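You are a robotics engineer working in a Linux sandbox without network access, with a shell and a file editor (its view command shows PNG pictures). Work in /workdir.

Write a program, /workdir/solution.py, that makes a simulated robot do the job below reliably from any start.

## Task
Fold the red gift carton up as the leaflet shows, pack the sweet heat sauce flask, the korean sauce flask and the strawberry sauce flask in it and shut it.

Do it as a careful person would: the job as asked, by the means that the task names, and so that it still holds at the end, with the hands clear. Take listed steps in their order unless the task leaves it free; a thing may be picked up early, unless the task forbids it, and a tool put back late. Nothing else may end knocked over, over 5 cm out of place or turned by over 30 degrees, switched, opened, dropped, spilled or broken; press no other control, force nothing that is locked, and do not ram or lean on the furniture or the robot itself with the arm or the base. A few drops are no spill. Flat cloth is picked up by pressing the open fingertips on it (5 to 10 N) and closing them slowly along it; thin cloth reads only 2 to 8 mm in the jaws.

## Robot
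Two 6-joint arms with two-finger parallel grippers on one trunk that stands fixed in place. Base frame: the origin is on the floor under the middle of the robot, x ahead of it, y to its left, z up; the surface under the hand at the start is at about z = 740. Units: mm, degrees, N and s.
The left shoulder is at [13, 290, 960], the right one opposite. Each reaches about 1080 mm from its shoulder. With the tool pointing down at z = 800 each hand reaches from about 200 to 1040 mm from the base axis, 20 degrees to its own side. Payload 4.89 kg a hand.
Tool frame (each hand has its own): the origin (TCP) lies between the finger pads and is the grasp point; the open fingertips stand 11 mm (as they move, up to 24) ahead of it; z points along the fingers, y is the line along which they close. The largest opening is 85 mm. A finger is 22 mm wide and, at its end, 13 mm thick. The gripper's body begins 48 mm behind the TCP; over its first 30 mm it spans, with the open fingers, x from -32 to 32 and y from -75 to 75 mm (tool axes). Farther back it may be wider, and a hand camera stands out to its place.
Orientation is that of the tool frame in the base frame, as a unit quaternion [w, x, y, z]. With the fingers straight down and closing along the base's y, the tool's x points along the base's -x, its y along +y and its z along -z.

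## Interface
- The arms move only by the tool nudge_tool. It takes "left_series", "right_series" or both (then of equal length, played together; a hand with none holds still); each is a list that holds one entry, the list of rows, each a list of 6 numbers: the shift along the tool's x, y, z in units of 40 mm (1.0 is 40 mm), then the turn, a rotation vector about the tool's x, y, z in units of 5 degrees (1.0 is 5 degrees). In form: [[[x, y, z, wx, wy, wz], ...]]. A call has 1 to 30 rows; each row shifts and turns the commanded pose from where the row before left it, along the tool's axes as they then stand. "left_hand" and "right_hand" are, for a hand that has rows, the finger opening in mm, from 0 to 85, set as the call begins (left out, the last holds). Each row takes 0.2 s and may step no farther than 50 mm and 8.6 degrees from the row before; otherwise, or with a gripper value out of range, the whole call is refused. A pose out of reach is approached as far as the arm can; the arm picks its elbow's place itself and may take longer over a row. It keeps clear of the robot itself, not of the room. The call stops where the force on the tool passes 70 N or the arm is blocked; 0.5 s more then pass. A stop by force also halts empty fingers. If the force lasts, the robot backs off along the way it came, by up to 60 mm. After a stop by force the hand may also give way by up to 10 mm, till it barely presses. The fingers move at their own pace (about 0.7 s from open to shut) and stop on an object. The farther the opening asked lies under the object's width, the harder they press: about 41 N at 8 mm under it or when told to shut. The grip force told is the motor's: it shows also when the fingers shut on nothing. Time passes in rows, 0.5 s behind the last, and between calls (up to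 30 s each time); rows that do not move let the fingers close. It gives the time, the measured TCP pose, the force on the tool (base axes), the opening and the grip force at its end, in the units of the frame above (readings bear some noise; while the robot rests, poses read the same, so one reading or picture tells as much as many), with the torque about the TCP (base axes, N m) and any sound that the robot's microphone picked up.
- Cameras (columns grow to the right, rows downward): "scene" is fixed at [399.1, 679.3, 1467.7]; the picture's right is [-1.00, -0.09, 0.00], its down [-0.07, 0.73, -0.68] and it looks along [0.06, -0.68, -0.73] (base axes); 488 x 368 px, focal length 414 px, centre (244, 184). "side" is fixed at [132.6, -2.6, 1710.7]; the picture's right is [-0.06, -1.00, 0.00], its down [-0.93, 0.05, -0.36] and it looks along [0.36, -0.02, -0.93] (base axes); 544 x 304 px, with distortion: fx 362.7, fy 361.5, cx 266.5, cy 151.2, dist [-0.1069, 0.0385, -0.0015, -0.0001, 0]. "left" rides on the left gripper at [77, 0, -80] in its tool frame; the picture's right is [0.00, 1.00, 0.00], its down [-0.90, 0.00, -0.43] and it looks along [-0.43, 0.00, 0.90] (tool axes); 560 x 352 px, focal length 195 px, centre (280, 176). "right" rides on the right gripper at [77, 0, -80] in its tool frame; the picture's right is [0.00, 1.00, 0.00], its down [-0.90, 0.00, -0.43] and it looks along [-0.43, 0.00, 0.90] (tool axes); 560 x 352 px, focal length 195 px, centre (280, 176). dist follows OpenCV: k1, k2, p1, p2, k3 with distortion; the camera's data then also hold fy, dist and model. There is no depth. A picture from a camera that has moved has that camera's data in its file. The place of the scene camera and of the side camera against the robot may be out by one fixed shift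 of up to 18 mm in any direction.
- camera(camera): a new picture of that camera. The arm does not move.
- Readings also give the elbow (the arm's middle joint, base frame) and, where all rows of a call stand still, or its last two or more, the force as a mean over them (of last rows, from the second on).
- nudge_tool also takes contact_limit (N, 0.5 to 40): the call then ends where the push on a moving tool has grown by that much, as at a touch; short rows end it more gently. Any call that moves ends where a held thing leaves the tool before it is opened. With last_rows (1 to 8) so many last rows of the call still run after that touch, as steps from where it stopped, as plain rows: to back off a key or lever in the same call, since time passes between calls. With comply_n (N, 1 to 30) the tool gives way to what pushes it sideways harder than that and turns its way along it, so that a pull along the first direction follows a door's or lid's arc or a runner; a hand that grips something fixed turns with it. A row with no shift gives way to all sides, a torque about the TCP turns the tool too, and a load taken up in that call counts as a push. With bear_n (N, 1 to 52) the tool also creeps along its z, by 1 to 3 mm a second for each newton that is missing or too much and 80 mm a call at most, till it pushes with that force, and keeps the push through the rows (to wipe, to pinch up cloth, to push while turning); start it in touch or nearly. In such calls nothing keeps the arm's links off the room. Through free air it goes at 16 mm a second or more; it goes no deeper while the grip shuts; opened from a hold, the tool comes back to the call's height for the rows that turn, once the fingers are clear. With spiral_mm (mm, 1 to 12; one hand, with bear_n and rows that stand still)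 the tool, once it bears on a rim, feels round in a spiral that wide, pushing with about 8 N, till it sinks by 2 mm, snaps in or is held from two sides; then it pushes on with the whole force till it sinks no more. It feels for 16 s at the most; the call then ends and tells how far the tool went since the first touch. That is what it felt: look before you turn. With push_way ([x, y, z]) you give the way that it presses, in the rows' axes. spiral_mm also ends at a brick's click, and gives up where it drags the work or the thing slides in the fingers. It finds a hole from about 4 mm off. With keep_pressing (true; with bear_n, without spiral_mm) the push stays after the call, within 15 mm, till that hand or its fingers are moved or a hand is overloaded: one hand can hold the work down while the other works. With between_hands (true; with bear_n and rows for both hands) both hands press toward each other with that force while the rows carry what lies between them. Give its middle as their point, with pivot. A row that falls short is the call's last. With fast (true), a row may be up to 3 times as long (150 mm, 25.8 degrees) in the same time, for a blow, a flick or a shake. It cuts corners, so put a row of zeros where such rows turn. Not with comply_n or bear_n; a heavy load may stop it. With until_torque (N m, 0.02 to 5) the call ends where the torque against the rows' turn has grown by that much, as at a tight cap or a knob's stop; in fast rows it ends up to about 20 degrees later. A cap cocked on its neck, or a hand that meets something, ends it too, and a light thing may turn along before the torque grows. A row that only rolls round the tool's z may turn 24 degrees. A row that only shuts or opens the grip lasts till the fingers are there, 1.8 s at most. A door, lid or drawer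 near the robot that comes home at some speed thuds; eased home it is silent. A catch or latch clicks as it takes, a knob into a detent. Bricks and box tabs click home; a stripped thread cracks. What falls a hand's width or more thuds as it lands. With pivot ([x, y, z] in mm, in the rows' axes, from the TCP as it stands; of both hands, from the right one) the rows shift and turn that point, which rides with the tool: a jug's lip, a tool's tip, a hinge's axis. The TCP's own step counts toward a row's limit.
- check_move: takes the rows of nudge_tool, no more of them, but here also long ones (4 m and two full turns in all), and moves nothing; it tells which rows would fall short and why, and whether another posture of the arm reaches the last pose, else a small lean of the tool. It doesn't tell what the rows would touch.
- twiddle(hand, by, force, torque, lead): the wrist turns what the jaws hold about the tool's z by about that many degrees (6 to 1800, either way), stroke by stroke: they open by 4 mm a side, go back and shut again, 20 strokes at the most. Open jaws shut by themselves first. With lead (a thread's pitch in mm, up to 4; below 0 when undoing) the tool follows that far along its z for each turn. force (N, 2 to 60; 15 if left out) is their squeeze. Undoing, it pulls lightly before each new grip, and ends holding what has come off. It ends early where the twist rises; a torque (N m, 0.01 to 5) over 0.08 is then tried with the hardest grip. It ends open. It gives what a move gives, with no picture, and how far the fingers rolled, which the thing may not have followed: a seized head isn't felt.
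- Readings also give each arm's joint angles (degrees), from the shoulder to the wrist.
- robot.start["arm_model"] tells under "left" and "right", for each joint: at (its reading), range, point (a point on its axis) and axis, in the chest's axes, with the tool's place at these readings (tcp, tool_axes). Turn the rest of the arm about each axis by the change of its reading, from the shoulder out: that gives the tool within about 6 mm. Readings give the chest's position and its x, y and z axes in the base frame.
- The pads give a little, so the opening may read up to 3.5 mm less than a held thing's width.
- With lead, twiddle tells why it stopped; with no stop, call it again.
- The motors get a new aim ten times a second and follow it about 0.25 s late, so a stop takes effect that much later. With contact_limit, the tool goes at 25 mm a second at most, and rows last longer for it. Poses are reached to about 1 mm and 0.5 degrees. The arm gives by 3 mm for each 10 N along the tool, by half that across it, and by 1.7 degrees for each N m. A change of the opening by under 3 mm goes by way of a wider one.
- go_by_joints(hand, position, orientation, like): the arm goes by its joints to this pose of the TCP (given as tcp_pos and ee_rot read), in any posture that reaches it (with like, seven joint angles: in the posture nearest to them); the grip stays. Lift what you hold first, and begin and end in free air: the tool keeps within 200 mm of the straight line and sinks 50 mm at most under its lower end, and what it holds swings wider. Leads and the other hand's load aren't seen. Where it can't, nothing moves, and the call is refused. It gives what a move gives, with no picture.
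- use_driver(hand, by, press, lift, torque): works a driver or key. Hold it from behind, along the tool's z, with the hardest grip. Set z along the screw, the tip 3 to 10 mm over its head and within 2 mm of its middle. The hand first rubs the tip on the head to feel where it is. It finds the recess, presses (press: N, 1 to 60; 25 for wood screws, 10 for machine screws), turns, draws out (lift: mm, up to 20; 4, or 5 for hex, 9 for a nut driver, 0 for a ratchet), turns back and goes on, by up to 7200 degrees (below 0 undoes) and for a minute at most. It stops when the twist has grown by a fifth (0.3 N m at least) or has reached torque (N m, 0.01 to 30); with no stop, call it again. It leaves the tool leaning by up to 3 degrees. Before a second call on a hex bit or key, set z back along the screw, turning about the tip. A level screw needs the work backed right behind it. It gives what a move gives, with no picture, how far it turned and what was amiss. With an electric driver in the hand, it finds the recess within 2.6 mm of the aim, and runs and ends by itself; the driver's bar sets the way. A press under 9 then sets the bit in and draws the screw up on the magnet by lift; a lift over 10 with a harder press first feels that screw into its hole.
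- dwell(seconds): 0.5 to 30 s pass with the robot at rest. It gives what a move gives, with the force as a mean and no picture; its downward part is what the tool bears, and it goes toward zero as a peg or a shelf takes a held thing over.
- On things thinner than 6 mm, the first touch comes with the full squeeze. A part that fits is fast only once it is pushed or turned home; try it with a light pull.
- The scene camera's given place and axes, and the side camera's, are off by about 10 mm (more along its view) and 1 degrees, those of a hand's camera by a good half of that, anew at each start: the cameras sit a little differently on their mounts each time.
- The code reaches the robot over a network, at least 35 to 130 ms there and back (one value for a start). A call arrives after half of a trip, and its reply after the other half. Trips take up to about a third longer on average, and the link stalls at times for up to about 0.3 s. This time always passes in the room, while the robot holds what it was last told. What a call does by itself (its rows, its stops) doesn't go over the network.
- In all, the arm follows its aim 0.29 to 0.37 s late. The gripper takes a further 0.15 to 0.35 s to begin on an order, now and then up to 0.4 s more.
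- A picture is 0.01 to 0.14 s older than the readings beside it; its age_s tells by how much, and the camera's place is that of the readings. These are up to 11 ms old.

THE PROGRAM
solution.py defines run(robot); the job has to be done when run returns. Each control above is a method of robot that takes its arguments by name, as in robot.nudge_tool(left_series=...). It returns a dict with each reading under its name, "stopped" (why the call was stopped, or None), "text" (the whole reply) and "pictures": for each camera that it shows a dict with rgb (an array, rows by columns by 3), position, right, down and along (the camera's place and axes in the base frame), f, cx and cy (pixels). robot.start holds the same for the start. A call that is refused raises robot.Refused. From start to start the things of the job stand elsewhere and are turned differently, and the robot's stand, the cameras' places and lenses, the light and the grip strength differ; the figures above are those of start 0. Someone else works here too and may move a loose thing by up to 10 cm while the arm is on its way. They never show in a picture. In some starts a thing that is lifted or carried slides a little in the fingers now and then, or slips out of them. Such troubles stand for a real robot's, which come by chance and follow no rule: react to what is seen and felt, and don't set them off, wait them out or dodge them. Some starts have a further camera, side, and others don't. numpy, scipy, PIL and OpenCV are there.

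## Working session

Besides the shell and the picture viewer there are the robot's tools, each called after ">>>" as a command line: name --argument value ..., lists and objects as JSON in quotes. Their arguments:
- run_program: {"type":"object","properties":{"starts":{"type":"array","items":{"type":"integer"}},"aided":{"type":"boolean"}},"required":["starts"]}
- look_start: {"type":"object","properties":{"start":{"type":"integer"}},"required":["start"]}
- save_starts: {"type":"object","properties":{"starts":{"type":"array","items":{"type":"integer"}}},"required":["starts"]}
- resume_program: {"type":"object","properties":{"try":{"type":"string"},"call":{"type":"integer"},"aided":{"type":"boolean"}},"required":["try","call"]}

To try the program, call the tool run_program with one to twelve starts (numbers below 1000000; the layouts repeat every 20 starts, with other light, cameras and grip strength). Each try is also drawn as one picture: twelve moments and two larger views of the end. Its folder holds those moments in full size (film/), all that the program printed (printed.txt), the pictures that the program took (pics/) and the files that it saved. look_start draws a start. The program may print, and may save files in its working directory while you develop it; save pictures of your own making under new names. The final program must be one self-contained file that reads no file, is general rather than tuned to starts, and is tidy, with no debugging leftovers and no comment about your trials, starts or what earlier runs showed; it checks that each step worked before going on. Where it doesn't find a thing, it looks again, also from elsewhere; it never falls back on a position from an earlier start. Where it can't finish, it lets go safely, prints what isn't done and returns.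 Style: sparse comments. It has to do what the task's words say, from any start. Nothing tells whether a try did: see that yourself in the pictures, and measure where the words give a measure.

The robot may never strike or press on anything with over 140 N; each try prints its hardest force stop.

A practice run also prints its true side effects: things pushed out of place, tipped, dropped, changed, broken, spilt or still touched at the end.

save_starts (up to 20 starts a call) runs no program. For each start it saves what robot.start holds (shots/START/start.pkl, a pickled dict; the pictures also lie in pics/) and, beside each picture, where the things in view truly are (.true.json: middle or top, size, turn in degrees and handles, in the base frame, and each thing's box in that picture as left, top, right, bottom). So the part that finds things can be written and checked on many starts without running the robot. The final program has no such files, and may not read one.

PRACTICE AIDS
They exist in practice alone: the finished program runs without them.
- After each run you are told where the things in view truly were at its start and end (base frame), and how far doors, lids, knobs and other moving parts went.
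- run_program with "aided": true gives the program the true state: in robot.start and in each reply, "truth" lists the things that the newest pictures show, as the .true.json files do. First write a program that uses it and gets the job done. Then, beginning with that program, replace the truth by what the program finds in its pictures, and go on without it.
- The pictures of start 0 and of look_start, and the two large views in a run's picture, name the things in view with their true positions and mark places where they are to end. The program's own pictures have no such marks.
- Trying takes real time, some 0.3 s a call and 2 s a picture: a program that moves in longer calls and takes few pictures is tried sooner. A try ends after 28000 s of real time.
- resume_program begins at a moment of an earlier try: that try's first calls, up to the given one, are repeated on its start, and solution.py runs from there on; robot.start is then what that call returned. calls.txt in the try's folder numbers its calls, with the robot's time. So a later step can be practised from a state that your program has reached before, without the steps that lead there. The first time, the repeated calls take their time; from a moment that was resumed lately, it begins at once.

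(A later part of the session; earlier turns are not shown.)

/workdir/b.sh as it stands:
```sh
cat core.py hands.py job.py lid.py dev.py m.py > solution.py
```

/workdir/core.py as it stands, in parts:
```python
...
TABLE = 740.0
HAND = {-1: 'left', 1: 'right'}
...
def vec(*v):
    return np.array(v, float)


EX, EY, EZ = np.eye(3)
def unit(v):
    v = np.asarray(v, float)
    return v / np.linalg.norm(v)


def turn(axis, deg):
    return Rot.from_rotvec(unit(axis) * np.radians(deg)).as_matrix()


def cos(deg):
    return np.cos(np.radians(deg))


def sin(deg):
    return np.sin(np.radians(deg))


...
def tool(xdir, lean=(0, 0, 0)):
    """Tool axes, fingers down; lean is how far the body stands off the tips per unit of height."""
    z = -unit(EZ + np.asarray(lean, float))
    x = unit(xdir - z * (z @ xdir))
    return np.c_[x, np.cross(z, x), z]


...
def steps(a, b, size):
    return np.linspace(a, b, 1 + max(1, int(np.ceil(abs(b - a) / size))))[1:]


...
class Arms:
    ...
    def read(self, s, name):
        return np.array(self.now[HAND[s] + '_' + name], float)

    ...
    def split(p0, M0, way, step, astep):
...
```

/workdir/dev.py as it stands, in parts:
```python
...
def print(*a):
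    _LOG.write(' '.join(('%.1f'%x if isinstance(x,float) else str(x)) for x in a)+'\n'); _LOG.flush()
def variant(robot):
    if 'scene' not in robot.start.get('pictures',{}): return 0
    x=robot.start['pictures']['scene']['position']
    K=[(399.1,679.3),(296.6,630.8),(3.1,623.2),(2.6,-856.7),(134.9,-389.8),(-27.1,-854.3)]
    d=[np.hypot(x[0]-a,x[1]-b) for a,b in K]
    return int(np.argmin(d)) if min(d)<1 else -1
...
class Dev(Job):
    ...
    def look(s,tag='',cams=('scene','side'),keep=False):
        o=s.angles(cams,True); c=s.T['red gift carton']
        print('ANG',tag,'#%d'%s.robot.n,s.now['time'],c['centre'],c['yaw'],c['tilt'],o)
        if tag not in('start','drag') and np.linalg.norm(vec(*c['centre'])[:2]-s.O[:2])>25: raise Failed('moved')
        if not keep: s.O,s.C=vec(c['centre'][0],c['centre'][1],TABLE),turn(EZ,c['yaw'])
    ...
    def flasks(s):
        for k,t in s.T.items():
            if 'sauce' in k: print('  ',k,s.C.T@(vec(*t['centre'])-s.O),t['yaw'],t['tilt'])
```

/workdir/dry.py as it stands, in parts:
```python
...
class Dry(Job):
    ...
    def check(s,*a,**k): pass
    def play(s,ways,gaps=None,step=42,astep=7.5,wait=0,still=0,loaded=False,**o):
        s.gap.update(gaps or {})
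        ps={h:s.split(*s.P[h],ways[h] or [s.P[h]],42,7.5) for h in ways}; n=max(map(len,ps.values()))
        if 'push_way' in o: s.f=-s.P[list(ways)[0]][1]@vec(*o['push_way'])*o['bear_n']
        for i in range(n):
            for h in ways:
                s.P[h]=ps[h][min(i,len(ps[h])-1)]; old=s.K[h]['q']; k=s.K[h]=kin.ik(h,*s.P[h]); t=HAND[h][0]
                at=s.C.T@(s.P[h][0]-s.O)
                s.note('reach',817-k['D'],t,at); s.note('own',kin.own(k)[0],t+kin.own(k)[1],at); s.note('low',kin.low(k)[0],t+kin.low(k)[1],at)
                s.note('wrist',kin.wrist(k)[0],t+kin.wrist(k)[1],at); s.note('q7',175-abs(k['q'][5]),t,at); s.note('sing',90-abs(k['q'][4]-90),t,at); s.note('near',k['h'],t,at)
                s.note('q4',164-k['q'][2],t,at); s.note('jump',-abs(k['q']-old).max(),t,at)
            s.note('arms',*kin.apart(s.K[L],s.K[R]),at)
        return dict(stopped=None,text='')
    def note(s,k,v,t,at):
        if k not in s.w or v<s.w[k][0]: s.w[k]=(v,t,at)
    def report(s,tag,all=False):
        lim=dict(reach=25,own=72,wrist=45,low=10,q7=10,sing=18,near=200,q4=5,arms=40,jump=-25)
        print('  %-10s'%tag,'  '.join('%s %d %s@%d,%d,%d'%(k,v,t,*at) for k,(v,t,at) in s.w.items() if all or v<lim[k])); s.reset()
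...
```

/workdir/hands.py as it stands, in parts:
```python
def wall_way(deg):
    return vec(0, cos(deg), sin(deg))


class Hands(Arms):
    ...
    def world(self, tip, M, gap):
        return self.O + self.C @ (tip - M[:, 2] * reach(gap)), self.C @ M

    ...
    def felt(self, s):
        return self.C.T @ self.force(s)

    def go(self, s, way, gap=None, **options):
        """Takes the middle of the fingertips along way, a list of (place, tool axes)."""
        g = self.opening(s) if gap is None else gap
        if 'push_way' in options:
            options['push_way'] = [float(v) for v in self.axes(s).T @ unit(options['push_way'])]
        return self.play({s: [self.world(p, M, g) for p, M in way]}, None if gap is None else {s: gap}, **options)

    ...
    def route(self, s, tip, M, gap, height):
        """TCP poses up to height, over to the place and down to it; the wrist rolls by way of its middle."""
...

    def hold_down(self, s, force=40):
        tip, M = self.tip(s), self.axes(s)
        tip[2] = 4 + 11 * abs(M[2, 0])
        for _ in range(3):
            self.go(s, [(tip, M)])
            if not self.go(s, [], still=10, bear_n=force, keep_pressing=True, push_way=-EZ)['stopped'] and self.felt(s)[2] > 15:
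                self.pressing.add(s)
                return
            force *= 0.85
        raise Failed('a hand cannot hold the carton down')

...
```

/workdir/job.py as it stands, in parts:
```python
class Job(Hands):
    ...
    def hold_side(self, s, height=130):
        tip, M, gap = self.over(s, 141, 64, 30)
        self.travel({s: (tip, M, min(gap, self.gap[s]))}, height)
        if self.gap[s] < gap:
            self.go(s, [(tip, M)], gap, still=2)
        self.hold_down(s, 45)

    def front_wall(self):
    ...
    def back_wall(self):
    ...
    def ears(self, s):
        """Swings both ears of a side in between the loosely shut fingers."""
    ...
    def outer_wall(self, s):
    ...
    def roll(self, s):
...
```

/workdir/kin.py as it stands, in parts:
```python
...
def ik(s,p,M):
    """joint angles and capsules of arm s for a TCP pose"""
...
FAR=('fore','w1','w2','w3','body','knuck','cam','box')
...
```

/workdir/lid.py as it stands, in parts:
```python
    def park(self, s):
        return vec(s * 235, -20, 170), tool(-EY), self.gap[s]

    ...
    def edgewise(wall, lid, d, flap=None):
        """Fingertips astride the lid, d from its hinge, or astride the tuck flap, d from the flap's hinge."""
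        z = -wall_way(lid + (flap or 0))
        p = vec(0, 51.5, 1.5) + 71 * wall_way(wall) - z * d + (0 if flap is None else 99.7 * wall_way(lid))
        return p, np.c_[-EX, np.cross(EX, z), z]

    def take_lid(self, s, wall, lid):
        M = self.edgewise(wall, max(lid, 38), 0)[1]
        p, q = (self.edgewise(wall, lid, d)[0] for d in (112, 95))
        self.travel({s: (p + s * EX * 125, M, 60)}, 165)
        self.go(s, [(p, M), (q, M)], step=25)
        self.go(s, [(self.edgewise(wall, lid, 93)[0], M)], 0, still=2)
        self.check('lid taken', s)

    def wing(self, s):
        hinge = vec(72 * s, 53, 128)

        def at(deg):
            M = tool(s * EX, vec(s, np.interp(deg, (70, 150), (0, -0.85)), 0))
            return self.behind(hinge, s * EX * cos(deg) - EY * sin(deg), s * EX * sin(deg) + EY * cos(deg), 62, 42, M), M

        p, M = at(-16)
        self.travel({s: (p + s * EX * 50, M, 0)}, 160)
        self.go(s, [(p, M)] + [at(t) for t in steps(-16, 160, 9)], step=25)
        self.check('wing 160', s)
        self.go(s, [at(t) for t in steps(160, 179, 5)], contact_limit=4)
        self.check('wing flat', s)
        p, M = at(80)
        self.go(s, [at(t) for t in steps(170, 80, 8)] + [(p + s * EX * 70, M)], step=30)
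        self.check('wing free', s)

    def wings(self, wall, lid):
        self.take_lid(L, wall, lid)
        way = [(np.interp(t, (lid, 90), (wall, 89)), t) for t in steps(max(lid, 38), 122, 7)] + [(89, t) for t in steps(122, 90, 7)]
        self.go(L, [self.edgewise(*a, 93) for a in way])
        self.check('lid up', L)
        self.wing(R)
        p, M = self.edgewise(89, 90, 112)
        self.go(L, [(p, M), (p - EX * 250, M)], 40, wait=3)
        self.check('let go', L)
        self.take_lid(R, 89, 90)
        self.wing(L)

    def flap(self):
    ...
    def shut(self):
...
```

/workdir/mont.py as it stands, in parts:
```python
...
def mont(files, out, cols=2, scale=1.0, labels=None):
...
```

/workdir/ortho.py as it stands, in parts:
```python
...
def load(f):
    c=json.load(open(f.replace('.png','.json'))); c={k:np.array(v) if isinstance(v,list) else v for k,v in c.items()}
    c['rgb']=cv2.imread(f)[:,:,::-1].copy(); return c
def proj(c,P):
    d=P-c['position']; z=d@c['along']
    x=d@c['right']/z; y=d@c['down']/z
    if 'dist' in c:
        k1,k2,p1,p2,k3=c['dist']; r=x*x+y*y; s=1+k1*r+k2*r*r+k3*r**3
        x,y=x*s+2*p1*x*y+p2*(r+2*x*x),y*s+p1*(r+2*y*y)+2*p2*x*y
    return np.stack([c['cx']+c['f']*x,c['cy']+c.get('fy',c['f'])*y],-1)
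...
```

View /workdir/v/a.png

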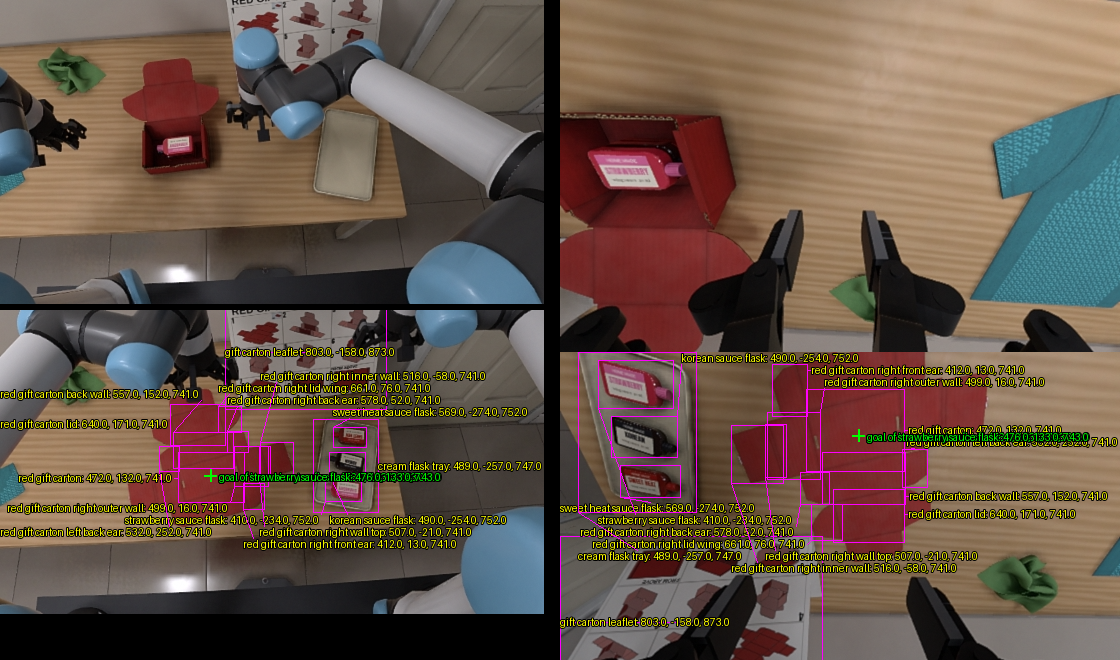

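```bash
cd /workdir && cat lay.py ortho.py mont.py; python3 lay.py
```

```text
import json,glob,cv2,numpy as np,pickle
from ortho import load,proj
from mont import mont
o=[]
for n in range(20):
    T={}
    for f in glob.glob(f'shots/{n}/pics/*.true.json'):
        for t in json.load(open(f))['things']: T[t['name']]=t
    c=load(f'shots/{n}/pics/000_side.png')
    s=0.3
    Y,X=np.meshgrid(np.arange(750,-500,-1/s),np.arange(1100,150,-1/s))
    uv=(proj(c,np.stack([X,Y,X*0+741],-1))-.5).astype(np.float32)
    im=cv2.remap(c['rgb'][:,:,::-1],uv[...,0],uv[...,1],cv2.INTER_LINEAR)
    P=lambda x,y:(int((750-y)*s),int((1100-x)*s))
    for k,col in(('cream flask tray',(0,255,0)),('gift carton leaflet',(255,255,0)),('red gift carton',(255,255,255))):
        if k not in T: continue
        t=T[k]; a=np.radians(t['yaw']); R=np.array([[np.cos(a),-np.sin(a)],[np.sin(a),np.cos(a)]])
        q=[t['centre'][:2]+R@(np.array(t['size'][:2])/2*d) for d in((1,1),(1,-1),(-1,-1),(-1,1))]
        cv2.polylines(im,[np.array([P(*p) for p in q])],True,col)
    for x in(300,500,700,900):
        for y in(-200,0,200,400): cv2.circle(im,P(x,y),1,(255,0,255),-1)
    o.append(im)
    print(n,*[(k[:9],T[k]['centre'][:2],T[k]['yaw']) for k in('red gift carton','cream flask tray','gift carton leaflet') if k in T])
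mont(o,'v/a.png',5,1,list(range(20)))
import json,cv2,numpy as np,glob,sys
from scipy.optimize import least_squares
def load(f):
    c=json.load(open(f.replace('.png','.json'))); c={k:np.array(v) if isinstance(v,list) else v for k,v in c.items()}
    c['rgb']=cv2.imread(f)[:,:,::-1].copy(); return c
def proj(c,P):
    d=P-c['position']; z=d@c['along']
    x=d@c['right']/z; y=d@c['down']/z
    if 'dist' in c:
        k1,k2,p1,p2,k3=c['dist']; r=x*x+y*y; s=1+k1*r+k2*r*r+k3*r**3
        x,y=x*s+2*p1*x*y+p2*(r+2*x*x),y*s+p1*(r+2*y*y)+2*p2*x*y
    return np.stack([c['cx']+c['f']*x,c['cy']+c.get('fy',c['f'])*y],-1)
def ortho(c,O,yaw,x0,x1,y0,y1,s=4,z=743):
    X,Y=np.meshgrid(np.arange(x0,x1,1/s),np.arange(y1,y0,-1/s)); a=np.radians(yaw)
    P=np.stack([O[0]+X*np.cos(a)-Y*np.sin(a),O[1]+X*np.sin(a)+Y*np.cos(a),X*0+z],-1)
    uv=(proj(c,P)-0.5).astype(np.float32)
    im=cv2.remap(c['rgb'][:,:,::-1],uv[...,0],uv[...,1],cv2.INTER_CUBIC)
    return np.clip(im*1.5,0,255).astype(np.uint8)
def grid(im,x0,x1,y0,y1,s):
    for x in range(int(np.ceil(x0/10))*10,x1,10):
        for y in range(int(np.ceil(y0/10))*10,y1,10):
            cv2.circle(im,(int((x-x0)*s),int((y1-y)*s)),2 if x%50==0 and y%50==0 else 1,(255,255,0),-1)
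        if x%20==0: cv2.putText(im,str(x),(int((x-x0)*s)-10,12),0,.4,(255,255,255))
    for y in range(int(np.ceil(y0/20))*20,y1,20): cv2.putText(im,str(y),(0,int((y1-y)*s)+4),0,.4,(255,255,255))
    return im
if __name__=='__main__':
    from mont import mont
    R='runs/002_start0/pics/'
    o=[]
    for f,box in(('035',(-245,-55,-130,70)),('033',(55,245,-100,100)),('040',(-140,50,-20,180)),('042',(-145,45,100,300))):
        o.append(grid(ortho(load(R+f+'_left.png'),(472.2,132.4),-77,*box,s=4.8),*box,4.8))
    mont(o,'v/a.png',2,1)
import sys, cv2, numpy as np
def mont(files, out, cols=2, scale=1.0, labels=None):
    ims=[cv2.imread(f) if isinstance(f,str) else f for f in files]
    ims=[cv2.resize(i,None,fx=scale,fy=scale,interpolation=cv2.INTER_CUBIC) for i in ims]
    h=max(i.shape[0] for i in ims); w=max(i.shape[1] for i in ims)
    rows=(len(ims)+cols-1)//cols
    M=np.zeros((rows*h,cols*w,3),np.uint8)
    for k,i in enumerate(ims):
        r,c=divmod(k,cols); M[r*h:r*h+i.shape[0],c*w:c*w+i.shape[1]]=i
        if labels: cv2.putText(M,str(labels[k]),(c*w+4,r*h+16),cv2.FONT_HERSHEY_SIMPLEX,0.5,(0,255,255),1)
    cv2.imwrite(out,M)
if __name__=='__main__':
    out=sys.argv[1]; cols=int(sys.argv[2]); sc=float(sys.argv[3]); fs=sys.argv[4:]
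    mont(fs,out,cols,sc,[f[-28:] for f in fs])
0 ('red gift ', [472.0, 132.0], -77.0) ('cream fla', [489.0, -257.0], 76.0) ('gift cart', [803.0, -158.0], -85.0)
1 ('red gift ', [325.0, 329.0], -74.0) ('cream fla', [386.0, -95.0], 71.0) ('gift cart', [717.0, -50.0], -93.0)
2 ('red gift ', [500.0, 128.0], -65.0) ('cream fla', [476.0, -253.0], -86.0)
3 ('red gift ', [487.0, 180.0], -56.0) ('cream fla', [486.0, -228.0], -54.0) ('gift cart', [775.0, -158.0], -91.0)
4 ('red gift ', [505.0, 191.0], -86.0) ('gift cart', [692.0, -199.0], -81.0)
5 ('red gift ', [364.0, 150.0], -72.0) ('cream fla', [439.0, -235.0], 14.0)
6 ('red gift ', [379.0, 310.0], -115.0) ('cream fla', [497.0, -41.0], -85.0) ('gift cart', [764.0, -52.0], -85.0)
7 ('red gift ', [403.0, 247.0], -81.0) ('gift cart', [716.0, -97.0], -89.0)
8 ('red gift ', [375.0, 238.0], -86.0) ('cream fla', [424.0, -144.0], 72.0) ('gift cart', [779.0, -61.0], -89.0)
9 ('red gift ', [538.0, 138.0], -97.0)
10 ('red gift ', [353.0, 234.0], -86.0) ('cream fla', [423.0, -254.0], -132.0) ('gift cart', [712.0, -159.0], -92.0)
11 ('red gift ', [671.0, 186.0], 1.0) ('cream fla', [624.0, -168.0], 60.0)
12 ('red gift ', [439.0, 84.0], -8.0) ('cream fla', [416.0, -286.0], -178.0)
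13 ('red gift ', [514.0, 301.0], 8.0) ('cream fla', [472.0, 12.0], 75.0) ('gift cart', [752.0, -62.0], -95.0)
14 ('red gift ', [530.0, 227.0], 15.0) ('cream fla', [507.0, -85.0], -116.0) ('gift cart', [785.0, -70.0], -90.0)
15 ('red gift ', [432.0, 209.0], -79.0) ('cream fla', [564.0, -195.0], 172.0) ('gift cart', [785.0, -220.0], -90.0)
16 ('red gift ', [417.0, 197.0], -96.0) ('cream fla', [449.0, -165.0], 121.0) ('gift cart', [727.0, -109.0], -92.0)
17 ('red gift ', [507.0, 86.0], -47.0) ('cream fla', [582.0, -249.0], -139.0)
18 ('red gift ', [575.0, 229.0], -63.0) ('cream fla', [552.0, -183.0], -59.0)
19 ('red gift ', [464.0, 153.0], -31.0) ('cream fla', [565.0, -119.0], 94.0) ('gift cart', [824.0, -151.0], -92.0)
```

```bash
cd /workdir && python3 - <<'E'
import json,glob,cv2,numpy as np
from ortho import load,proj
from mont import mont
o=[]
for n in range(20):
    c=load(f'shots/{n}/pics/000_side.png')
    s=0.28
    Y,X=np.meshgrid(np.arange(800,-500,-1/s),np.arange(1250,150,-1/s))
    uv=(proj(c,np.stack([X,Y,X*0+741],-1))-.5).astype(np.float32)
    im=cv2.remap(c['rgb'][:,:,::-1],uv[...,0],uv[...,1],cv2.INTER_LINEAR)
    P=lambda x,y:(int((800-y)*s),int((1250-x)*s))
    for x in(300,500,700,800,900,1000,1100):
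        for y in(-200,0,200,400,600): cv2.circle(im,P(x,y),1,(255,0,255),-1)
        cv2.putText(im,str(x),(0,P(x,0)[1]+4),0,.35,(0,255,255))
    o.append(im)
mont(o,'v/a.png',5,1,list(range(20)))
E
```

```text
(no output)
```

View /workdir/v/a.png

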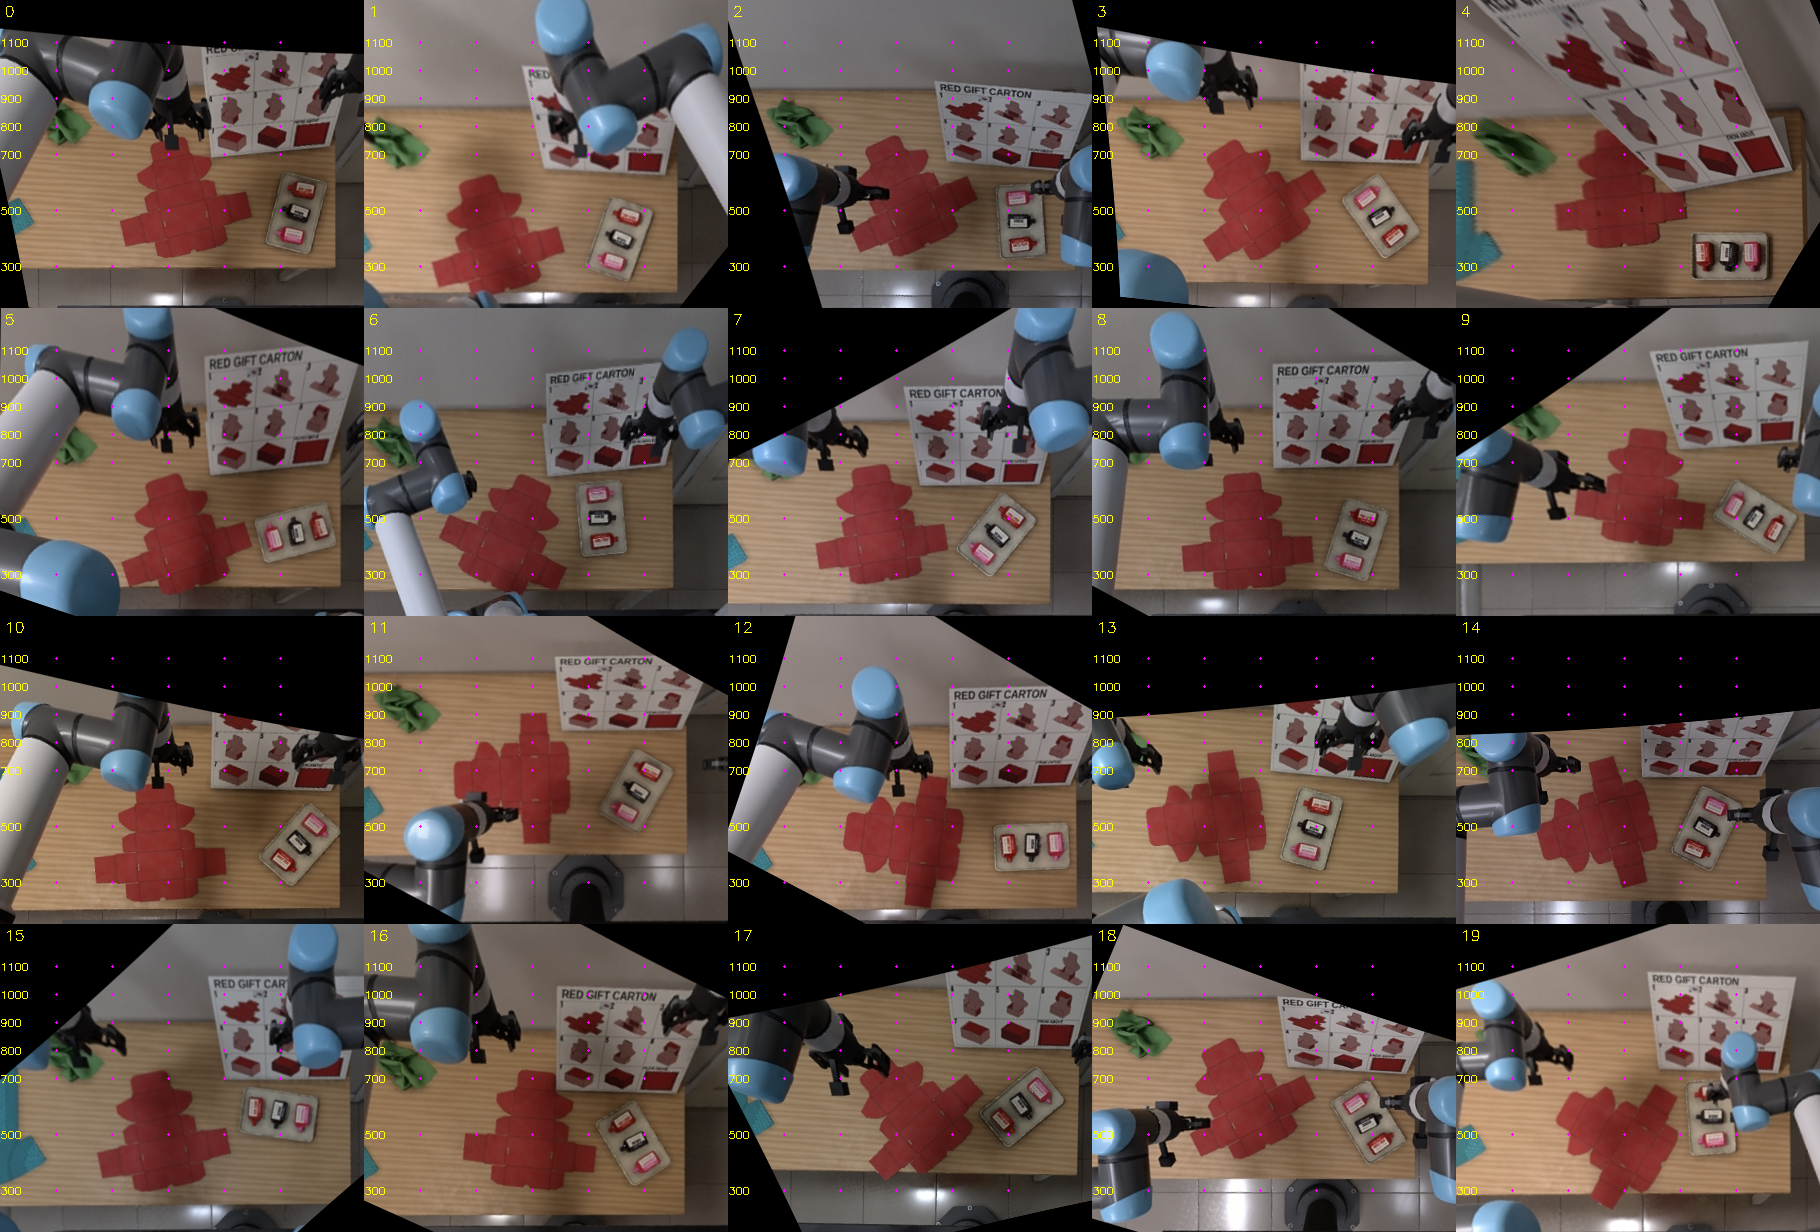

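```bash
cd /workdir && python3 - <<'E'
s=open('kin.py').read()
if 'def deep' not in s:
    s+='''def deep(A):
    return max((max(A['C'][i][0][0],A['C'][i][1][0])+A['C'][i][2],i) for i in FAR+('elbow',))
'''
open('kin.py','w').write(s)
s=open('dry.py').read()
if 'deep' not in s:
    s=s.replace("s.note('q4',","s.note('deep',-kin.deep(k)[0],t+kin.deep(k)[1],at); s.note('q4',").replace("jump=-25)","jump=-25,deep=-780)")
open('dry.py','w').write(s)
E
python3 dry.py 'front_wall();back_wall();ears(L);hold_side(L);ears(R);outer_wall(L);outer_wall(R);roll(R);roll(L);wings(80,38);flap();shut()' '[(510,230,-88)]'
cat > /tmp/t.py <<'E'
import sys; sys.path.insert(0,'/workdir')
from dry import *
b=Dry(516,221,-86)
b.gap={L:36.,R:57.}
for s in HAND: b.P[s]=b.world(*b.park(s))
M=b.edgewise(66.5,38,0)[1]; p=b.edgewise(66.5,24,112)[0]
w=b.split(*b.P[L],b.route(L,p-EX*125,M,60,165),46,8)
for i,(p,M) in enumerate(w):
    k=kin.ik(L,p,M); print(i+1,p.round(),kin.deep(k))
E
python3 /tmp/t.py
```

```text
(510, 230, -88)
  front_wall 
  back_wall( deep -922 lw2@0,280,80
  ears(L)    deep -838 lw3@-107,160,232
  hold_side( 
  ears(R)    
  outer_wall 
  outer_wall 
  roll(R)    arms -1 knuck-knuck@62,0,57
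  roll(L)    arms 11 knuck-knuck@-35,0,41
  wings(80,3 deep -923 lw3@0,167,152  arms -15 box-w2@0,-9,171
  flap()     wrist 40 rbox-fore@0,-63,218
  shut()     wrist 35 rbox-fore@0,-109,238  deep -788 lw3@-147,126,180
1 [495. 448. 933.] (np.float64(558.541692771483), 'w2')
2 [510. 441. 932.] (np.float64(588.1004942542725), 'w2')
3 [525. 435. 931.] (np.float64(617.4951775481176), 'w2')
4 [539. 429. 931.] (np.float64(646.6768603150164), 'w2')
5 [554. 423. 930.] (np.float64(675.5967239918649), 'w2')
6 [569. 416. 930.] (np.float64(704.2063556400941), 'w2')
7 [584. 410. 929.] (np.float64(732.4580375298925), 'w2')
8 [599. 404. 929.] (np.float64(760.8851819801931), 'w3')
9 [614. 397. 928.] (np.float64(789.6014268921119), 'w3')
10 [629. 391. 928.] (np.float64(817.8221749564365), 'w3')
11 [644. 385. 927.] (np.float64(845.4988603400392), 'w3')
12 [659. 378. 927.] (np.float64(872.5849083202254), 'w3')
13 [674. 372. 926.] (np.float64(899.035905734607), 'w3')
14 [689. 366. 926.] (np.float64(924.8097635202993), 'w3')
15 [704. 359. 925.] (np.float64(949.8668707475933), 'w3')
16 [704. 359. 894.] (np.float64(949.8668707475932), 'w3')
17 [704. 359. 864.] (np.float64(949.8668707475933), 'w3')
```

```bash
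cd /workdir && time python3 dry.py 'front_wall();back_wall();ears(L);hold_side(L);ears(R);outer_wall(L);outer_wall(R);roll(R);roll(L);wings(80,38);flap();shut()' '[(420,230,-88),(450,230,-70),(470,250,-60),(420,350,-88),(450,380,-60)]' | cut -c1-200
```

```text
(420, 230, -88)
  front_wall 
  back_wall( deep -832 lw2@0,280,80
  ears(L)    own 33 lw2-upper@-102,-76,62  q4 3 l@-102,-76,62
  hold_side( 
  ears(R)    
  outer_wall 
  outer_wall 
  roll(R)    arms -1 knuck-knuck@62,0,57
  roll(L)    own 57 lw2-upper@-79,11,46  arms 11 knuck-knuck@-35,0,41
  wings(80,3 own 2 lw2-upper@-52,9,142  deep -833 lw3@0,167,152  q4 0 l@-52,9,142  arms -16 box-w2@0,-9,171
  flap()     wrist 31 rbox-fore@0,-63,218
  shut()     wrist 27 rbox-fore@0,-109,238
(450, 230, -70)
  front_wall own 64 lw2-upper@-150,0,25
  back_wall( own 67 lw2-upper@-149,0,37  deep -840 lw2@0,280,79
  ears(L)    own 53 lw2-upper@-102,-76,62
  hold_side( own 64 lw2-upper@-150,0,25
  ears(R)    
  outer_wall own 67 lw2-upper@-149,0,37
  outer_wall 
  roll(R)    arms -1 knuck-knuck@61,0,57
  roll(L)    arms 11 knuck-knuck@-35,0,41
  wings(80,3 own -20 lw2-sh@-61,7,142  deep -841 lw3@0,167,152  q4 -4 l@-61,7,142  arms -14 box-w2@0,-9,171
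  flap()     
  shut()     
(470, 250, -60)
  front_wall own 40 lw2-upper@-150,0,25  q4 4 l@-150,0,25
  back_wall( own 43 lw2-upper@-149,0,37  deep -834 lw2@0,280,80
  ears(L)    own 57 lw2-upper@-119,41,59
  hold_side( own 40 lw2-upper@-150,0,25  q4 4 l@-150,0,25
  ears(R)    
  outer_wall own 38 lw2-upper@-233,0,30  q4 4 l@-233,0,30
  outer_wall own 70 lcam-sh@-198,0,126
  roll(R)    arms -1 knuck-knuck@62,0,57
  roll(L)    own 59 lcam-sh@-238,0,133  arms 11 knuck-knuck@-35,0,41
  wings(80,3 own -21 lw2-sh@-68,3,143  deep -833 lw3@0,167,152  q4 -4 l@-68,3,143  arms -12 box-w2@0,-9,171
  flap()     
  shut()     
(420, 350, -88)
  front_wall 
  back_wall( own 32 lw1-base@0,-79,180  near 197 l@0,-79,180  deep -832 lw2@0,280,80
  ears(L)    own 19 lw1-base@-102,-76,62  q4 1 l@-102,-76,62
  hold_side( 
  ears(R)    
  outer_wall 
  outer_wall 
  roll(R)    arms -1 knuck-knuck@62,0,57
  roll(L)    own 30 lw2-sh@-79,11,46  q4 3 l@-79,11,46  arms 11 knuck-knuck@-35,0,41
  wings(80,3 reach 19 r@0,52,203  own 35 lw2-upper@-79,11,80  q7 6 l@-61,7,142  deep -833 lw3@0,167,152  q4 4 l@-79,11,80  arms -16 box-w2@0,-9,171
  flap()     reach 14 r@0,52,220  wrist 28 rbox-fore@0,-63,218
  shut()     wrist 25 rbox-fore@0,-109,238
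(450, 380, -60)
  front_wall 
  back_wall( deep -813 lw2@0,280,80
  ears(L)    own 13 lw1-base@-102,-76,62  q4 1 l@-102,-76,62
  hold_side( 
  ears(R)    reach 4 r@82,35,114
  outer_wall 
  outer_wall 
  roll(R)    arms -1 knuck-knuck@62,0,57
  roll(L)    own 38 lw2-sh@-79,11,46  q4 4 l@-79,11,46  arms 11 knuck-knuck@-35,0,41
  wings(80,3 reach -38 r@0,52,203  own -35 lw1-base@-52,9,142  deep -813 lw3@0,167,152  q4 -6 l@-52,9,142  arms -13 box-w2@0,-9,171
  flap()     reach -42 r@0,52,220
  shut()     
real	0m54.113s
user	0m53.674s
sys	0m0.151s
```

```bash
cd /workdir
cat > feas.py <<'E'
import numpy as np,sys,pickle
from dry import *
n_=lambda v:np.linalg.norm(v,axis=-1)
def ikv(s,p,M):
    m=np.array([1,s,1.]); B=np.array([60,-420,959.8])
    p=p*m; z=M[...,2]*m; x=M[...,0]*m; y=M[...,1]*m
    W=p-242*z-B; h=n_(W[...,:2])
    q1=np.arctan2(W[...,1],W[...,0])-np.arcsin(np.minimum(1,132/h))
    r=np.stack([np.cos(q1),np.sin(q1),q1*0],-1); t=np.stack([-r[...,1],r[...,0],q1*0],-1); e=np.array([0,0,1.])+0*r
    d=-np.cross(t,z); q6=np.degrees(np.arccos((z*t).sum(-1))); d/=n_(d)[...,None]
    w2=W-100*d; w1=w2-127*t; a,b=(w1*r).sum(-1),w1[...,2]; D=np.hypot(a,b)
    q4=np.arccos(np.clip((D*D-425**2-392**2)/(2*425*392),-1,1))
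    q2=np.arctan2(a,b)-np.arctan2(392*np.sin(q4),425+392*np.cos(q4))
    el=425*(np.sin(q2)[...,None]*r+np.cos(q2)[...,None]*e)
    q7=np.degrees(np.arctan2((np.cross(-d,x)*z).sum(-1),(-d*x).sum(-1)))
    T=p-B
    C=dict(base=(-200*e,20*e,62),sh=(38*t,158*t,60),upper=(138*t,138*t+el,50),elbow=(el+27*t,el+147*t,55),fore=(el+6*t,w1,38),
      w1=(w1-20*t,w1+120*t,40),w2=(w2-10*d,w2+110*d,40),w3=(W-20*z,W+90*z,40),body=(T-140*z,T-85*z,40),
      knuck=(T-55*z-38*y,T-55*z+38*y,22),cam=(T-96*z+78*x,T-96*z+78*x,24),box=(T-98*z-35*x,T-98*z-35*x,22))
    return dict(D=D,h=h,q4=np.degrees(q4),q6=q6,q7=q7,C={k:((u+B)*m,(v+B)*m,rr) for k,(u,v,rr) in C.items()})
def segv(A,B):
    a,b,r1=A; c,d,r2=B; dot=lambda u,v:(u*v).sum(-1)
    u,v,w=b-a,d-c,a-c; A,Bb,Cc,D,E=dot(u,u)+1e-9,dot(u,v),dot(v,v)+1e-9,dot(u,w),dot(v,w)
    s=np.clip((Bb*E-Cc*D)/(A*Cc-Bb*Bb+1e-9),0,1); t=np.clip((Bb*s+E)/Cc,0,1); s=np.clip((Bb*t-D)/A,0,1)
    return n_(w+s[...,None]*u-t[...,None]*v)-r1-r2
class Rec(Dry):
    moving=False
    def travel(s,*a,**k):
        s.moving=True; super().travel(*a,**k); s.moving=False
    def play(s,ways,gaps=None,step=42,astep=7.5,wait=0,still=0,loaded=False,**o):
        s.gap.update(gaps or {})
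        ps={h:s.split(*s.P[h],ways[h] or [s.P[h]],42,12) for h in ways}; n=max(map(len,ps.values()))
        if 'push_way' in o: s.f=-s.P[list(ways)[0]][1]@vec(*o['push_way'])*o['bear_n']
        for i in range(n):
            for h in ways: s.P[h]=ps[h][min(i,len(ps[h])-1)]
            if s.moving and i<n-3: continue
            f=[(s.C.T@(s.P[h][0]-s.O),s.C.T@s.P[h][1]) for h in HAND]
            if s.log and i<n-1 and all(n_(a[0]-b[0])<12 and abs(a[1]-b[1]).max()<.1 for a,b in zip(f,s.log[-1])): continue
            s.log.append(f)
        return dict(stopped=None,text='')
def record(steps_,pre=''):
    b=Rec(510,230,-88); b.log=[]; out={}
    for st in filter(None,pre.split(';')): eval('b.'+st)
    for st in steps_.split(';'):
        b.log=[]; eval('b.'+st)
        out[st]={h:(np.array([f[i][0] for f in b.log]),np.array([f[i][1] for f in b.log])) for i,h in enumerate(HAND)}
    return out
FAR=kin.FAR
def margins(rec,x,y,yaw,leaf=None,pair=False):
    """rec: {hand:(p,M)}; returns name -> (value, who, carton place)"""
    C=turn(EZ,yaw); O=vec(x,y,TABLE); out={}; K={}
    def note(k,v,who,h):
        i=np.argmin(v)
        if k not in out or v[i]<out[k][0]: out[k]=(v[i],HAND[h][0]+who,rec[h][0][i])
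    for h in HAND:
        k=K[h]=ikv(h,O+rec[h][0]@C.T,C@rec[h][1]); c=k['C']
        note('reach',817-k['D'],'',h); note('q7',175-abs(k['q7']),'',h); note('sing',90-abs(k['q6']-90),'',h)
        for i in('w1','w2','w3','cam'):
            for j in('base','sh','upper'): note('own',segv(c[i],c[j]),i+'-'+j,h)
        for i in('cam','box','body'): note('wrist',segv(c[i],c['fore']),i,h)
        for i in FAR[1:]:
            note('deep',x-np.maximum(c[i][0][:,0],c[i][1][:,0])-c[i][2],i,h)
            if leaf is not None:
                for P in c[i][:2]:
                    a=vec(leaf[0]-97,0,740); b=vec(leaf[0]+97,0,1005); u=b-a
                    t=np.clip((P-a)@u/(u@u),0,1); Q=a+t[:,None]*u; Q[:,1]=np.clip(P[:,1],leaf[1]-215,leaf[1]+215)
                    note('leaf',n_(P-Q)-c[i][2],i,h)
    if pair:
        for i in FAR[:4]:
            for j in FAR:
                note('arms',segv(K[L]['C'][i],K[R]['C'][j]),i+'-'+j,L); note('arms',segv(K[R]['C'][i],K[L]['C'][j]),i+'-'+j,R)
    return out
def join(recs): return {h:tuple(np.concatenate([r[h][i] for r in recs]) for i in(0,1)) for h in HAND}
LIM=dict(reach=20,own=70,wrist=30,q7=8,sing=18,arms=30,leaf=20)
def chart(rec,yaws,xs,ys,leaf=None):
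    print('     '+' | '.join(('yaw %d'%w).ljust(4*len(ys)-1) for w in yaws)); print('     '+' | '.join(' '.join('%3d'%y for y in ys) for w in yaws))
    for x in xs:
        row=[]
        for w in yaws:
            r=[]
            for y in ys:
                m=margins(rec,x,y,w,leaf,True); k=min((k for k in m if k in LIM),key=lambda k:m[k][0]-LIM[k]); d=m[k][0]-LIM[k]
                r.append('  .' if d>=0 else '%s%2d'%(k[0],min(99,-d)))
            row.append(' '.join(r))
        print('%4d'%x,' | '.join(row))
    print('deep',[int(-margins(rec,500,250,w)['deep'][0]) for w in yaws])
if __name__=='__main__':
    r=record('front_wall();back_wall();ears(L);hold_side(L);ears(R);outer_wall(L);outer_wall(R);roll(R);roll(L)'); k=list(r)
    for part in(k[:2],k[2:]):
        print(part); chart(join([r[i] for i in part]),(-105,-90,-75,-60),range(580,379,-20),range(170,411,40))
E
time python3 feas.py
```

```text
['front_wall()', 'back_wall()']
     yaw -105                    | yaw -90                     | yaw -75                     | yaw -60                    
     170 210 250 290 330 370 410 | 170 210 250 290 330 370 410 | 170 210 250 290 330 370 410 | 170 210 250 290 330 370 410
 580 r45 r31 r18 r 8 r12 r48 r83 | r26 r16 r 8 r 1 r 1 r34 r67 |   .   .   .   . r 6 r39 r73 |   .   .   .   . r12 r45 r78
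 560 r26 r12   .   . r 3 r39 r75 | r 7   .   .   .   . r23 r57 |   .   .   .   .   . r28 r62 |   .   .   .   . r 0 r34 r67
 540 r 8   .   .   .   . r30 r67 |   .   .   .   .   . r12 r46 |   .   .   .   .   . r17 r51 |   .   .   .   .   . r23 r57
 520   .   .   .   .   . r22 r59 |   .   .   .   .   . r 1 r36 |   .   .   .   .   . r 6 r41 |   .   .   .   .   . r12 r46
 500   .   .   .   .   . r14 r51 |   .   .   .   .   .   . r26 |   .   .   .   .   .   . r31 | o 7 o 7 o 0   .   . r 2 r36
 480   .   .   .   .   . r 6 r44 |   .   .   .   .   . o 2 r16 |   .   .   .   .   .   . r21 | o28 o27 o19 o 6   .   . r27
 460   .   .   . o 4 o10 o10 r38 |   .   .   .   . o 9 o17 o19 |   .   .   .   .   . o 2 o12 | o49 o48 o39 o24 o 5   . r17
 440   .   . o 6 o18 o23 o21 r32 |   .   .   . o 8 o22 o30 o30 | o 0   .   .   . o 1 o17 o27 | o72 o69 o59 o42 o21   . r 8
 420   . o 1 o19 o30 o32 o27 r27 |   .   . o 1 o21 o34 o39 o37 | o20 o13 o 1   . o14 o30 o38 | o95 o91 o78 o60 o37 o11 o16
 400   . o13 o30 o38 o36 o27 r22 |   .   . o12 o32 o43 o43 o36 | o40 o32 o19 o 4 o25 o40 o46 | o99 o99 o97 o76 o52 o26 o29
 380   . o23 o39 o43 o32 o44 o43 |   .   . o22 o41 o48 o39 o48 | o60 o51 o37 o20 o35 o47 o48 | o99 o99 o99 o94 o66 o41 o39
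deep [400, 412, 400, 364]
['ears(L)', 'hold_side(L)', 'ears(R)', 'outer_wall(L)', 'outer_wall(R)', 'roll(R)', 'roll(L)']
     yaw -105                    | yaw -90                     | yaw -75                     | yaw -60                    
     170 210 250 290 330 370 410 | 170 210 250 290 330 370 410 | 170 210 250 290 330 370 410 | 170 210 250 290 330 370 410
 580   .   . a 3 a11 a18 a26 a32 |   .   .   .   .   . r27 r58 |   .   .   .   . r25 r55 r86 |   .   . r 1 r23 r53 r83 r99
 560   .   . a 3 a11 a19 a27 a33 |   .   .   .   .   . r14 r46 |   .   .   .   . r12 r43 r74 |   .   .   . r10 r40 r70 r99
 540   .   . a 3 a12 a20 a28 a35 |   .   .   .   .   . r 2 r34 |   .   .   .   .   . r30 r62 | o13   .   .   . r27 r58 r90
 520   . q 1 a 4 a12 a21 a29 a36 |   .   .   .   .   . a 3 r22 |   .   .   .   .   . r18 r50 | o31 o12   .   . r15 r46 r78
 500 q 0 q 2 q 4 a13 a22 a30 a37 |   .   .   .   .   . a 5 a14 |   .   .   .   .   . r 6 r39 | o49 o30 o 8   . r 2 r34 r67
 480 q 1 q 4 q 6 a14 a23 a32 a39 |   .   .   .   .   . a 7 a16 |   .   .   . o 7 o12 o12 r28 | o67 o46 o23 o10 o20 o25 r56
 460 q 3 q 5 q 7 a15 a24 a33 a40 |   .   . o 2 o 8 o 9 a 9 a19 |   .   . o14 o25 o31 o31 o25 | o84 o63 o39 o27 o39 o44 r45
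 440 q 4 q 7 q 9 a16 a26 a35 a42 |   . o 9 o21 o27 o28 o23 a21 | o 0 o16 o32 o44 o51 o50 o43 | o99 o79 o59 o46 o59 o66 o65
 420 q 6 q 8 o15 o18 a27 a36 a43 | o10 o27 o39 o47 o48 o42 o30 | o20 o32 o51 o65 o72 o72 o64 | o99 o95 o78 o65 o80 o87 o86
 400 o12 o26 o34 o37 o34 a38 a45 | o26 o44 o60 o68 o69 o62 o51 | o40 o49 o70 o86 o93 o92 o84 | o99 o99 o97 o85 o99 o99 o99
 380 o29 o44 o54 o58 o58 o53 a46 | o42 o64 o80 o89 o89 o83 o74 | o60 o66 o89 o99 o99 o99 o99 | o99 o99 o99 o99 o99 o99 o99
deep [235, 154, 237, 307]
real	0m10.866s
user	0m10.594s
sys	0m0.160s
```

```bash
cd /workdir && python3 - <<'E'
s=open('lid.py').read()
a=s.index("    def take_lid"); b=s.index("    def wing(self")
s=s[:a]+'''    def raise_lid(self, wall, lid):
        """Forks the tuck flap's left edge, swings the lid upright and takes it between the fingers."""
        def at(deg, off, depth=25, lean=50):
            z = vec(sin(lean), 0, -cos(lean))
            y = unit(np.cross(wall_way(deg), z))
            return self.edgewise(wall, deg, 135)[0] - EX * 66.5 + z * depth - y * off, np.c_[np.cross(y, z), y, z]

        self.travel({L: (*at(lid, 10, -30), 70), R: (vec(81, -22, 92), tool(-EY, -EY * 0.3), 0)}, 150)
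        self.hold_down(R, 20, 75)
        self.go(L, [at(lid, 10)], step=20)
        self.check('forked', L)
        self.go(L, [at(t, 33) for t in steps(lid, 80, 7)], step=25)
        self.check('raised', L)
        self.go(L, [self.edgewise(wall, 90, d) for d in (118, 95)], step=20)
        self.go(L, [self.edgewise(wall, 90, 93)], 0, still=2)
        self.check('lid taken', L)
        self.go(L, [self.edgewise(t, 90, 93) for t in steps(wall, 89, 3)])
        self.check('wall up', L, ('left', 'right'))
        self.travel({R: (vec(190, 40, 150), tool(EX, EX), 0)}, 100)
        self.go(L, [self.edgewise(89, t, 93) for t in np.r_[steps(90, 122, 7), steps(122, 90, 7)]])
        self.check('lid up', L)

    def take_lid(self, s):
        p, M = self.edgewise(89, 90, 112)
        self.travel({s: (p + s * EX * 125, M, 60)}, 165)
        self.go(s, [(p, M), self.edgewise(89, 90, 95)], step=25)
        self.go(s, [self.edgewise(89, 90, 93)], 0, still=2)
        self.check('lid taken', s)

'''+s[b:]
a=s.index("    def wings(self"); b=s.index("        self.wing(R)")
s=s[:a]+"    def wings(self):\n"+s[b:]
s=s.replace("self.take_lid(R, 89, 90)","self.take_lid(R)")
open('lid.py','w').write(s)
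s=open('hands.py').read()
s=s.replace("def hold_down(self, s, force=40):","def hold_down(self, s, force=40, level=3):").replace("tip[2] = 4 + 11 * abs(M[2, 0])","tip[2] = level + 1 + 11 * abs(M[2, 0])").replace("self.felt(s)[2] > 15:","self.felt(s)[2] > force / 3:")
open('hands.py','w').write(s)
E
cat > m.py <<'E'

def run(robot):
  b=Dev(robot); v=variant(robot)
  try:
    b.raise_lid(66.5,24)
    b.wings(); b.look('wings')
    b.flap(); b.look('flap')
    b.shut(); b.travel({s:b.park(s) for s in HAND},150); b.look('shut'); b.flasks()
  except Failed as e: print('FAILED',e)
E
./b.sh; python3 dry.py 'travel({s:b.park(s) for s in HAND});raise_lid(66.5,24);wings();flap();shut()' '[(516,221,-86)]' | tail -30
```

```text
(516, 221, -86)
  travel({s: 
  raise_lid( 
  wings()    arms 38 knuck-knuck@36,24,142
  flap()     wrist 44 rbox-fore@0,-63,218
  shut()     wrist 39 rbox-fore@0,-109,238  deep -786 lw3@-147,126,180
```

>>> resume_program --try "036_start0" --call 326 --aided true

```text
start 0: the program ran to its end; ended at 574 s after 49 calls; force stops 0; side effects: gift box flap is still touched; picture: runs/038_start0/film.png
truly, at the start (base frame, mm): red gift carton middle [472.0, 132.0, 741.0], turned -77.0 degrees; sweet heat sauce flask middle [569.0, -274.0, 752.0], turned 79.0 degrees; red gift carton inside top [476.0, 133.0, 743.0], turned -77.0 degrees; korean sauce flask middle [490.0, -254.0, 752.0], turned 72.0 degrees; strawberry sauce flask middle [410.0, -234.0, 752.0], turned 78.0 degrees; gift carton leaflet middle [803.0, -158.0, 873.0], turned -85.0 degrees; red gift carton right back ear middle [578.0, 52.0, 741.0], turned to 0.0 degrees (shut 90.0, open 0.0); red gift carton back wall middle [557.0, 152.0, 741.0], turned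 to -0.0 degrees (shut 90.0, open 0.0); red gift carton right outer wall middle [499.0, 16.0, 741.0], turned to 0.0 degrees (shut 90.0, open 0.0); red gift carton right lid wing middle [661.0, 76.0, 741.0], turned to 0.0 degrees (shut 90.0, open 0.0); red gift carton lid middle [640.0, 171.0, 741.0], turned to -0.0 degrees (shut 90.0, open 0.0); cream flask tray middle [489.0, -257.0, 747.0], turned 76.0 degrees; red gift carton right wall top middle [507.0, -21.0, 741.0], turned to -0.0 degrees (shut 90.0, open 0.0); red gift carton left back ear middle [532.0, 252.0, 741.0], turned to 0.0 degrees (shut 90.0, open 0.0); red gift carton right inner wall middle [516.0, -58.0, 741.0], turned to -0.0 degrees (shut 90.0, open 0.0); red gift carton right front ear middle [412.0, 13.0, 741.0], turned to -0.0 degrees (shut 90.0, open 0.0)
truly, at the end (base frame, mm): red gift carton middle [449.0, 150.0, 761.0], turned -61.0 degrees; sweet heat sauce flask middle [464.0, 162.0, 764.0], turned 116.0 degrees; red gift carton inside top [453.0, 152.0, 761.0], turned -61.0 degrees; korean sauce flask middle [483.0, 173.0, 773.0], turned 119.0 degrees; strawberry sauce flask middle [496.0, 176.0, 786.0], turned 119.0 degrees; red gift carton tuck flap middle [584.0, 225.0, 907.0], turned to 24.8 degrees (shut 90.0, open 0.0); red gift carton lid middle [558.0, 211.0, 833.0], turned to 14.6 degrees (shut 90.0, open 0.0); red gift carton left lid wing middle [510.0, 297.0, 832.0], turned to -1.0 degrees (shut 90.0, open 0.0); red gift carton right lid wing middle [572.0, 138.0, 846.0], turned to 92.5 degrees (shut 90.0, open 0.0); red gift carton left wall top middle [434.0, 234.0, 827.0], turned to 85.7 degrees (shut 90.0, open 0.0); red gift carton right wall top middle [512.0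, 94.0, 827.0], turned to 85.5 degrees (shut 90.0, open 0.0); red gift carton back wall middle [513.0, 186.0, 766.0], turned to 66.7 degrees (shut 90.0, open 0.0); red gift carton left back ear middle [459.0, 248.0, 781.0], turned to 89.3 degrees (shut 90.0, open 0.0); red gift carton right back ear middle [537.0, 108.0, 781.0], turned to 89.3 degrees (shut 90.0, open 0.0); red gift carton left inner wall middle [424.0, 224.0, 795.0], turned to 93.7 degrees (shut 90.0, open 0.0); red gift carton left outer wall middle [420.0, 230.0, 794.0], turned to 89.5 degrees (shut 90.0, open 0.0)
truly, parts that move: red gift carton right back ear turns from 90 (shut) to 0 (open) degrees: 0 at the start, 0 to 91.4 on the way, 89.3 at the end; red gift carton back wall turns from 90 (shut) to 0 (open) degrees: -0 at the start, -0 to 66.9 on the way, 66.7 at the end; red gift carton right outer wall turns from 90 (shut) to 0 (open) degrees: 0 at the start, 0 to 90.6 on the way, 89.5 at the end; red gift carton right lid wing turns from 90 (shut) to 0 (open) degrees: 0 at the start, 0 to 171.1 on the way, 92.5 at the end; red gift carton lid turns from 90 (shut) to 0 (open) degrees: -0 at the start, -42.4 to 36.2 on the way, 14.6 at the end; red gift carton right wall top turns from 90 (shut) to 0 (open) degrees: -0 at the start, -0 to 87 on the way, 85.5 at the end; red gift carton left back ear turns from 90 (shut) to 0 (open) degrees: 0 at the start, 0 to 89.3 on the way, 89.3 at the end; red gift carton right inner wall turns from 90 (shut) to 0 (open) degrees: -0 at the start, -0 to 93.8 on the way, 93.8 at the end
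```

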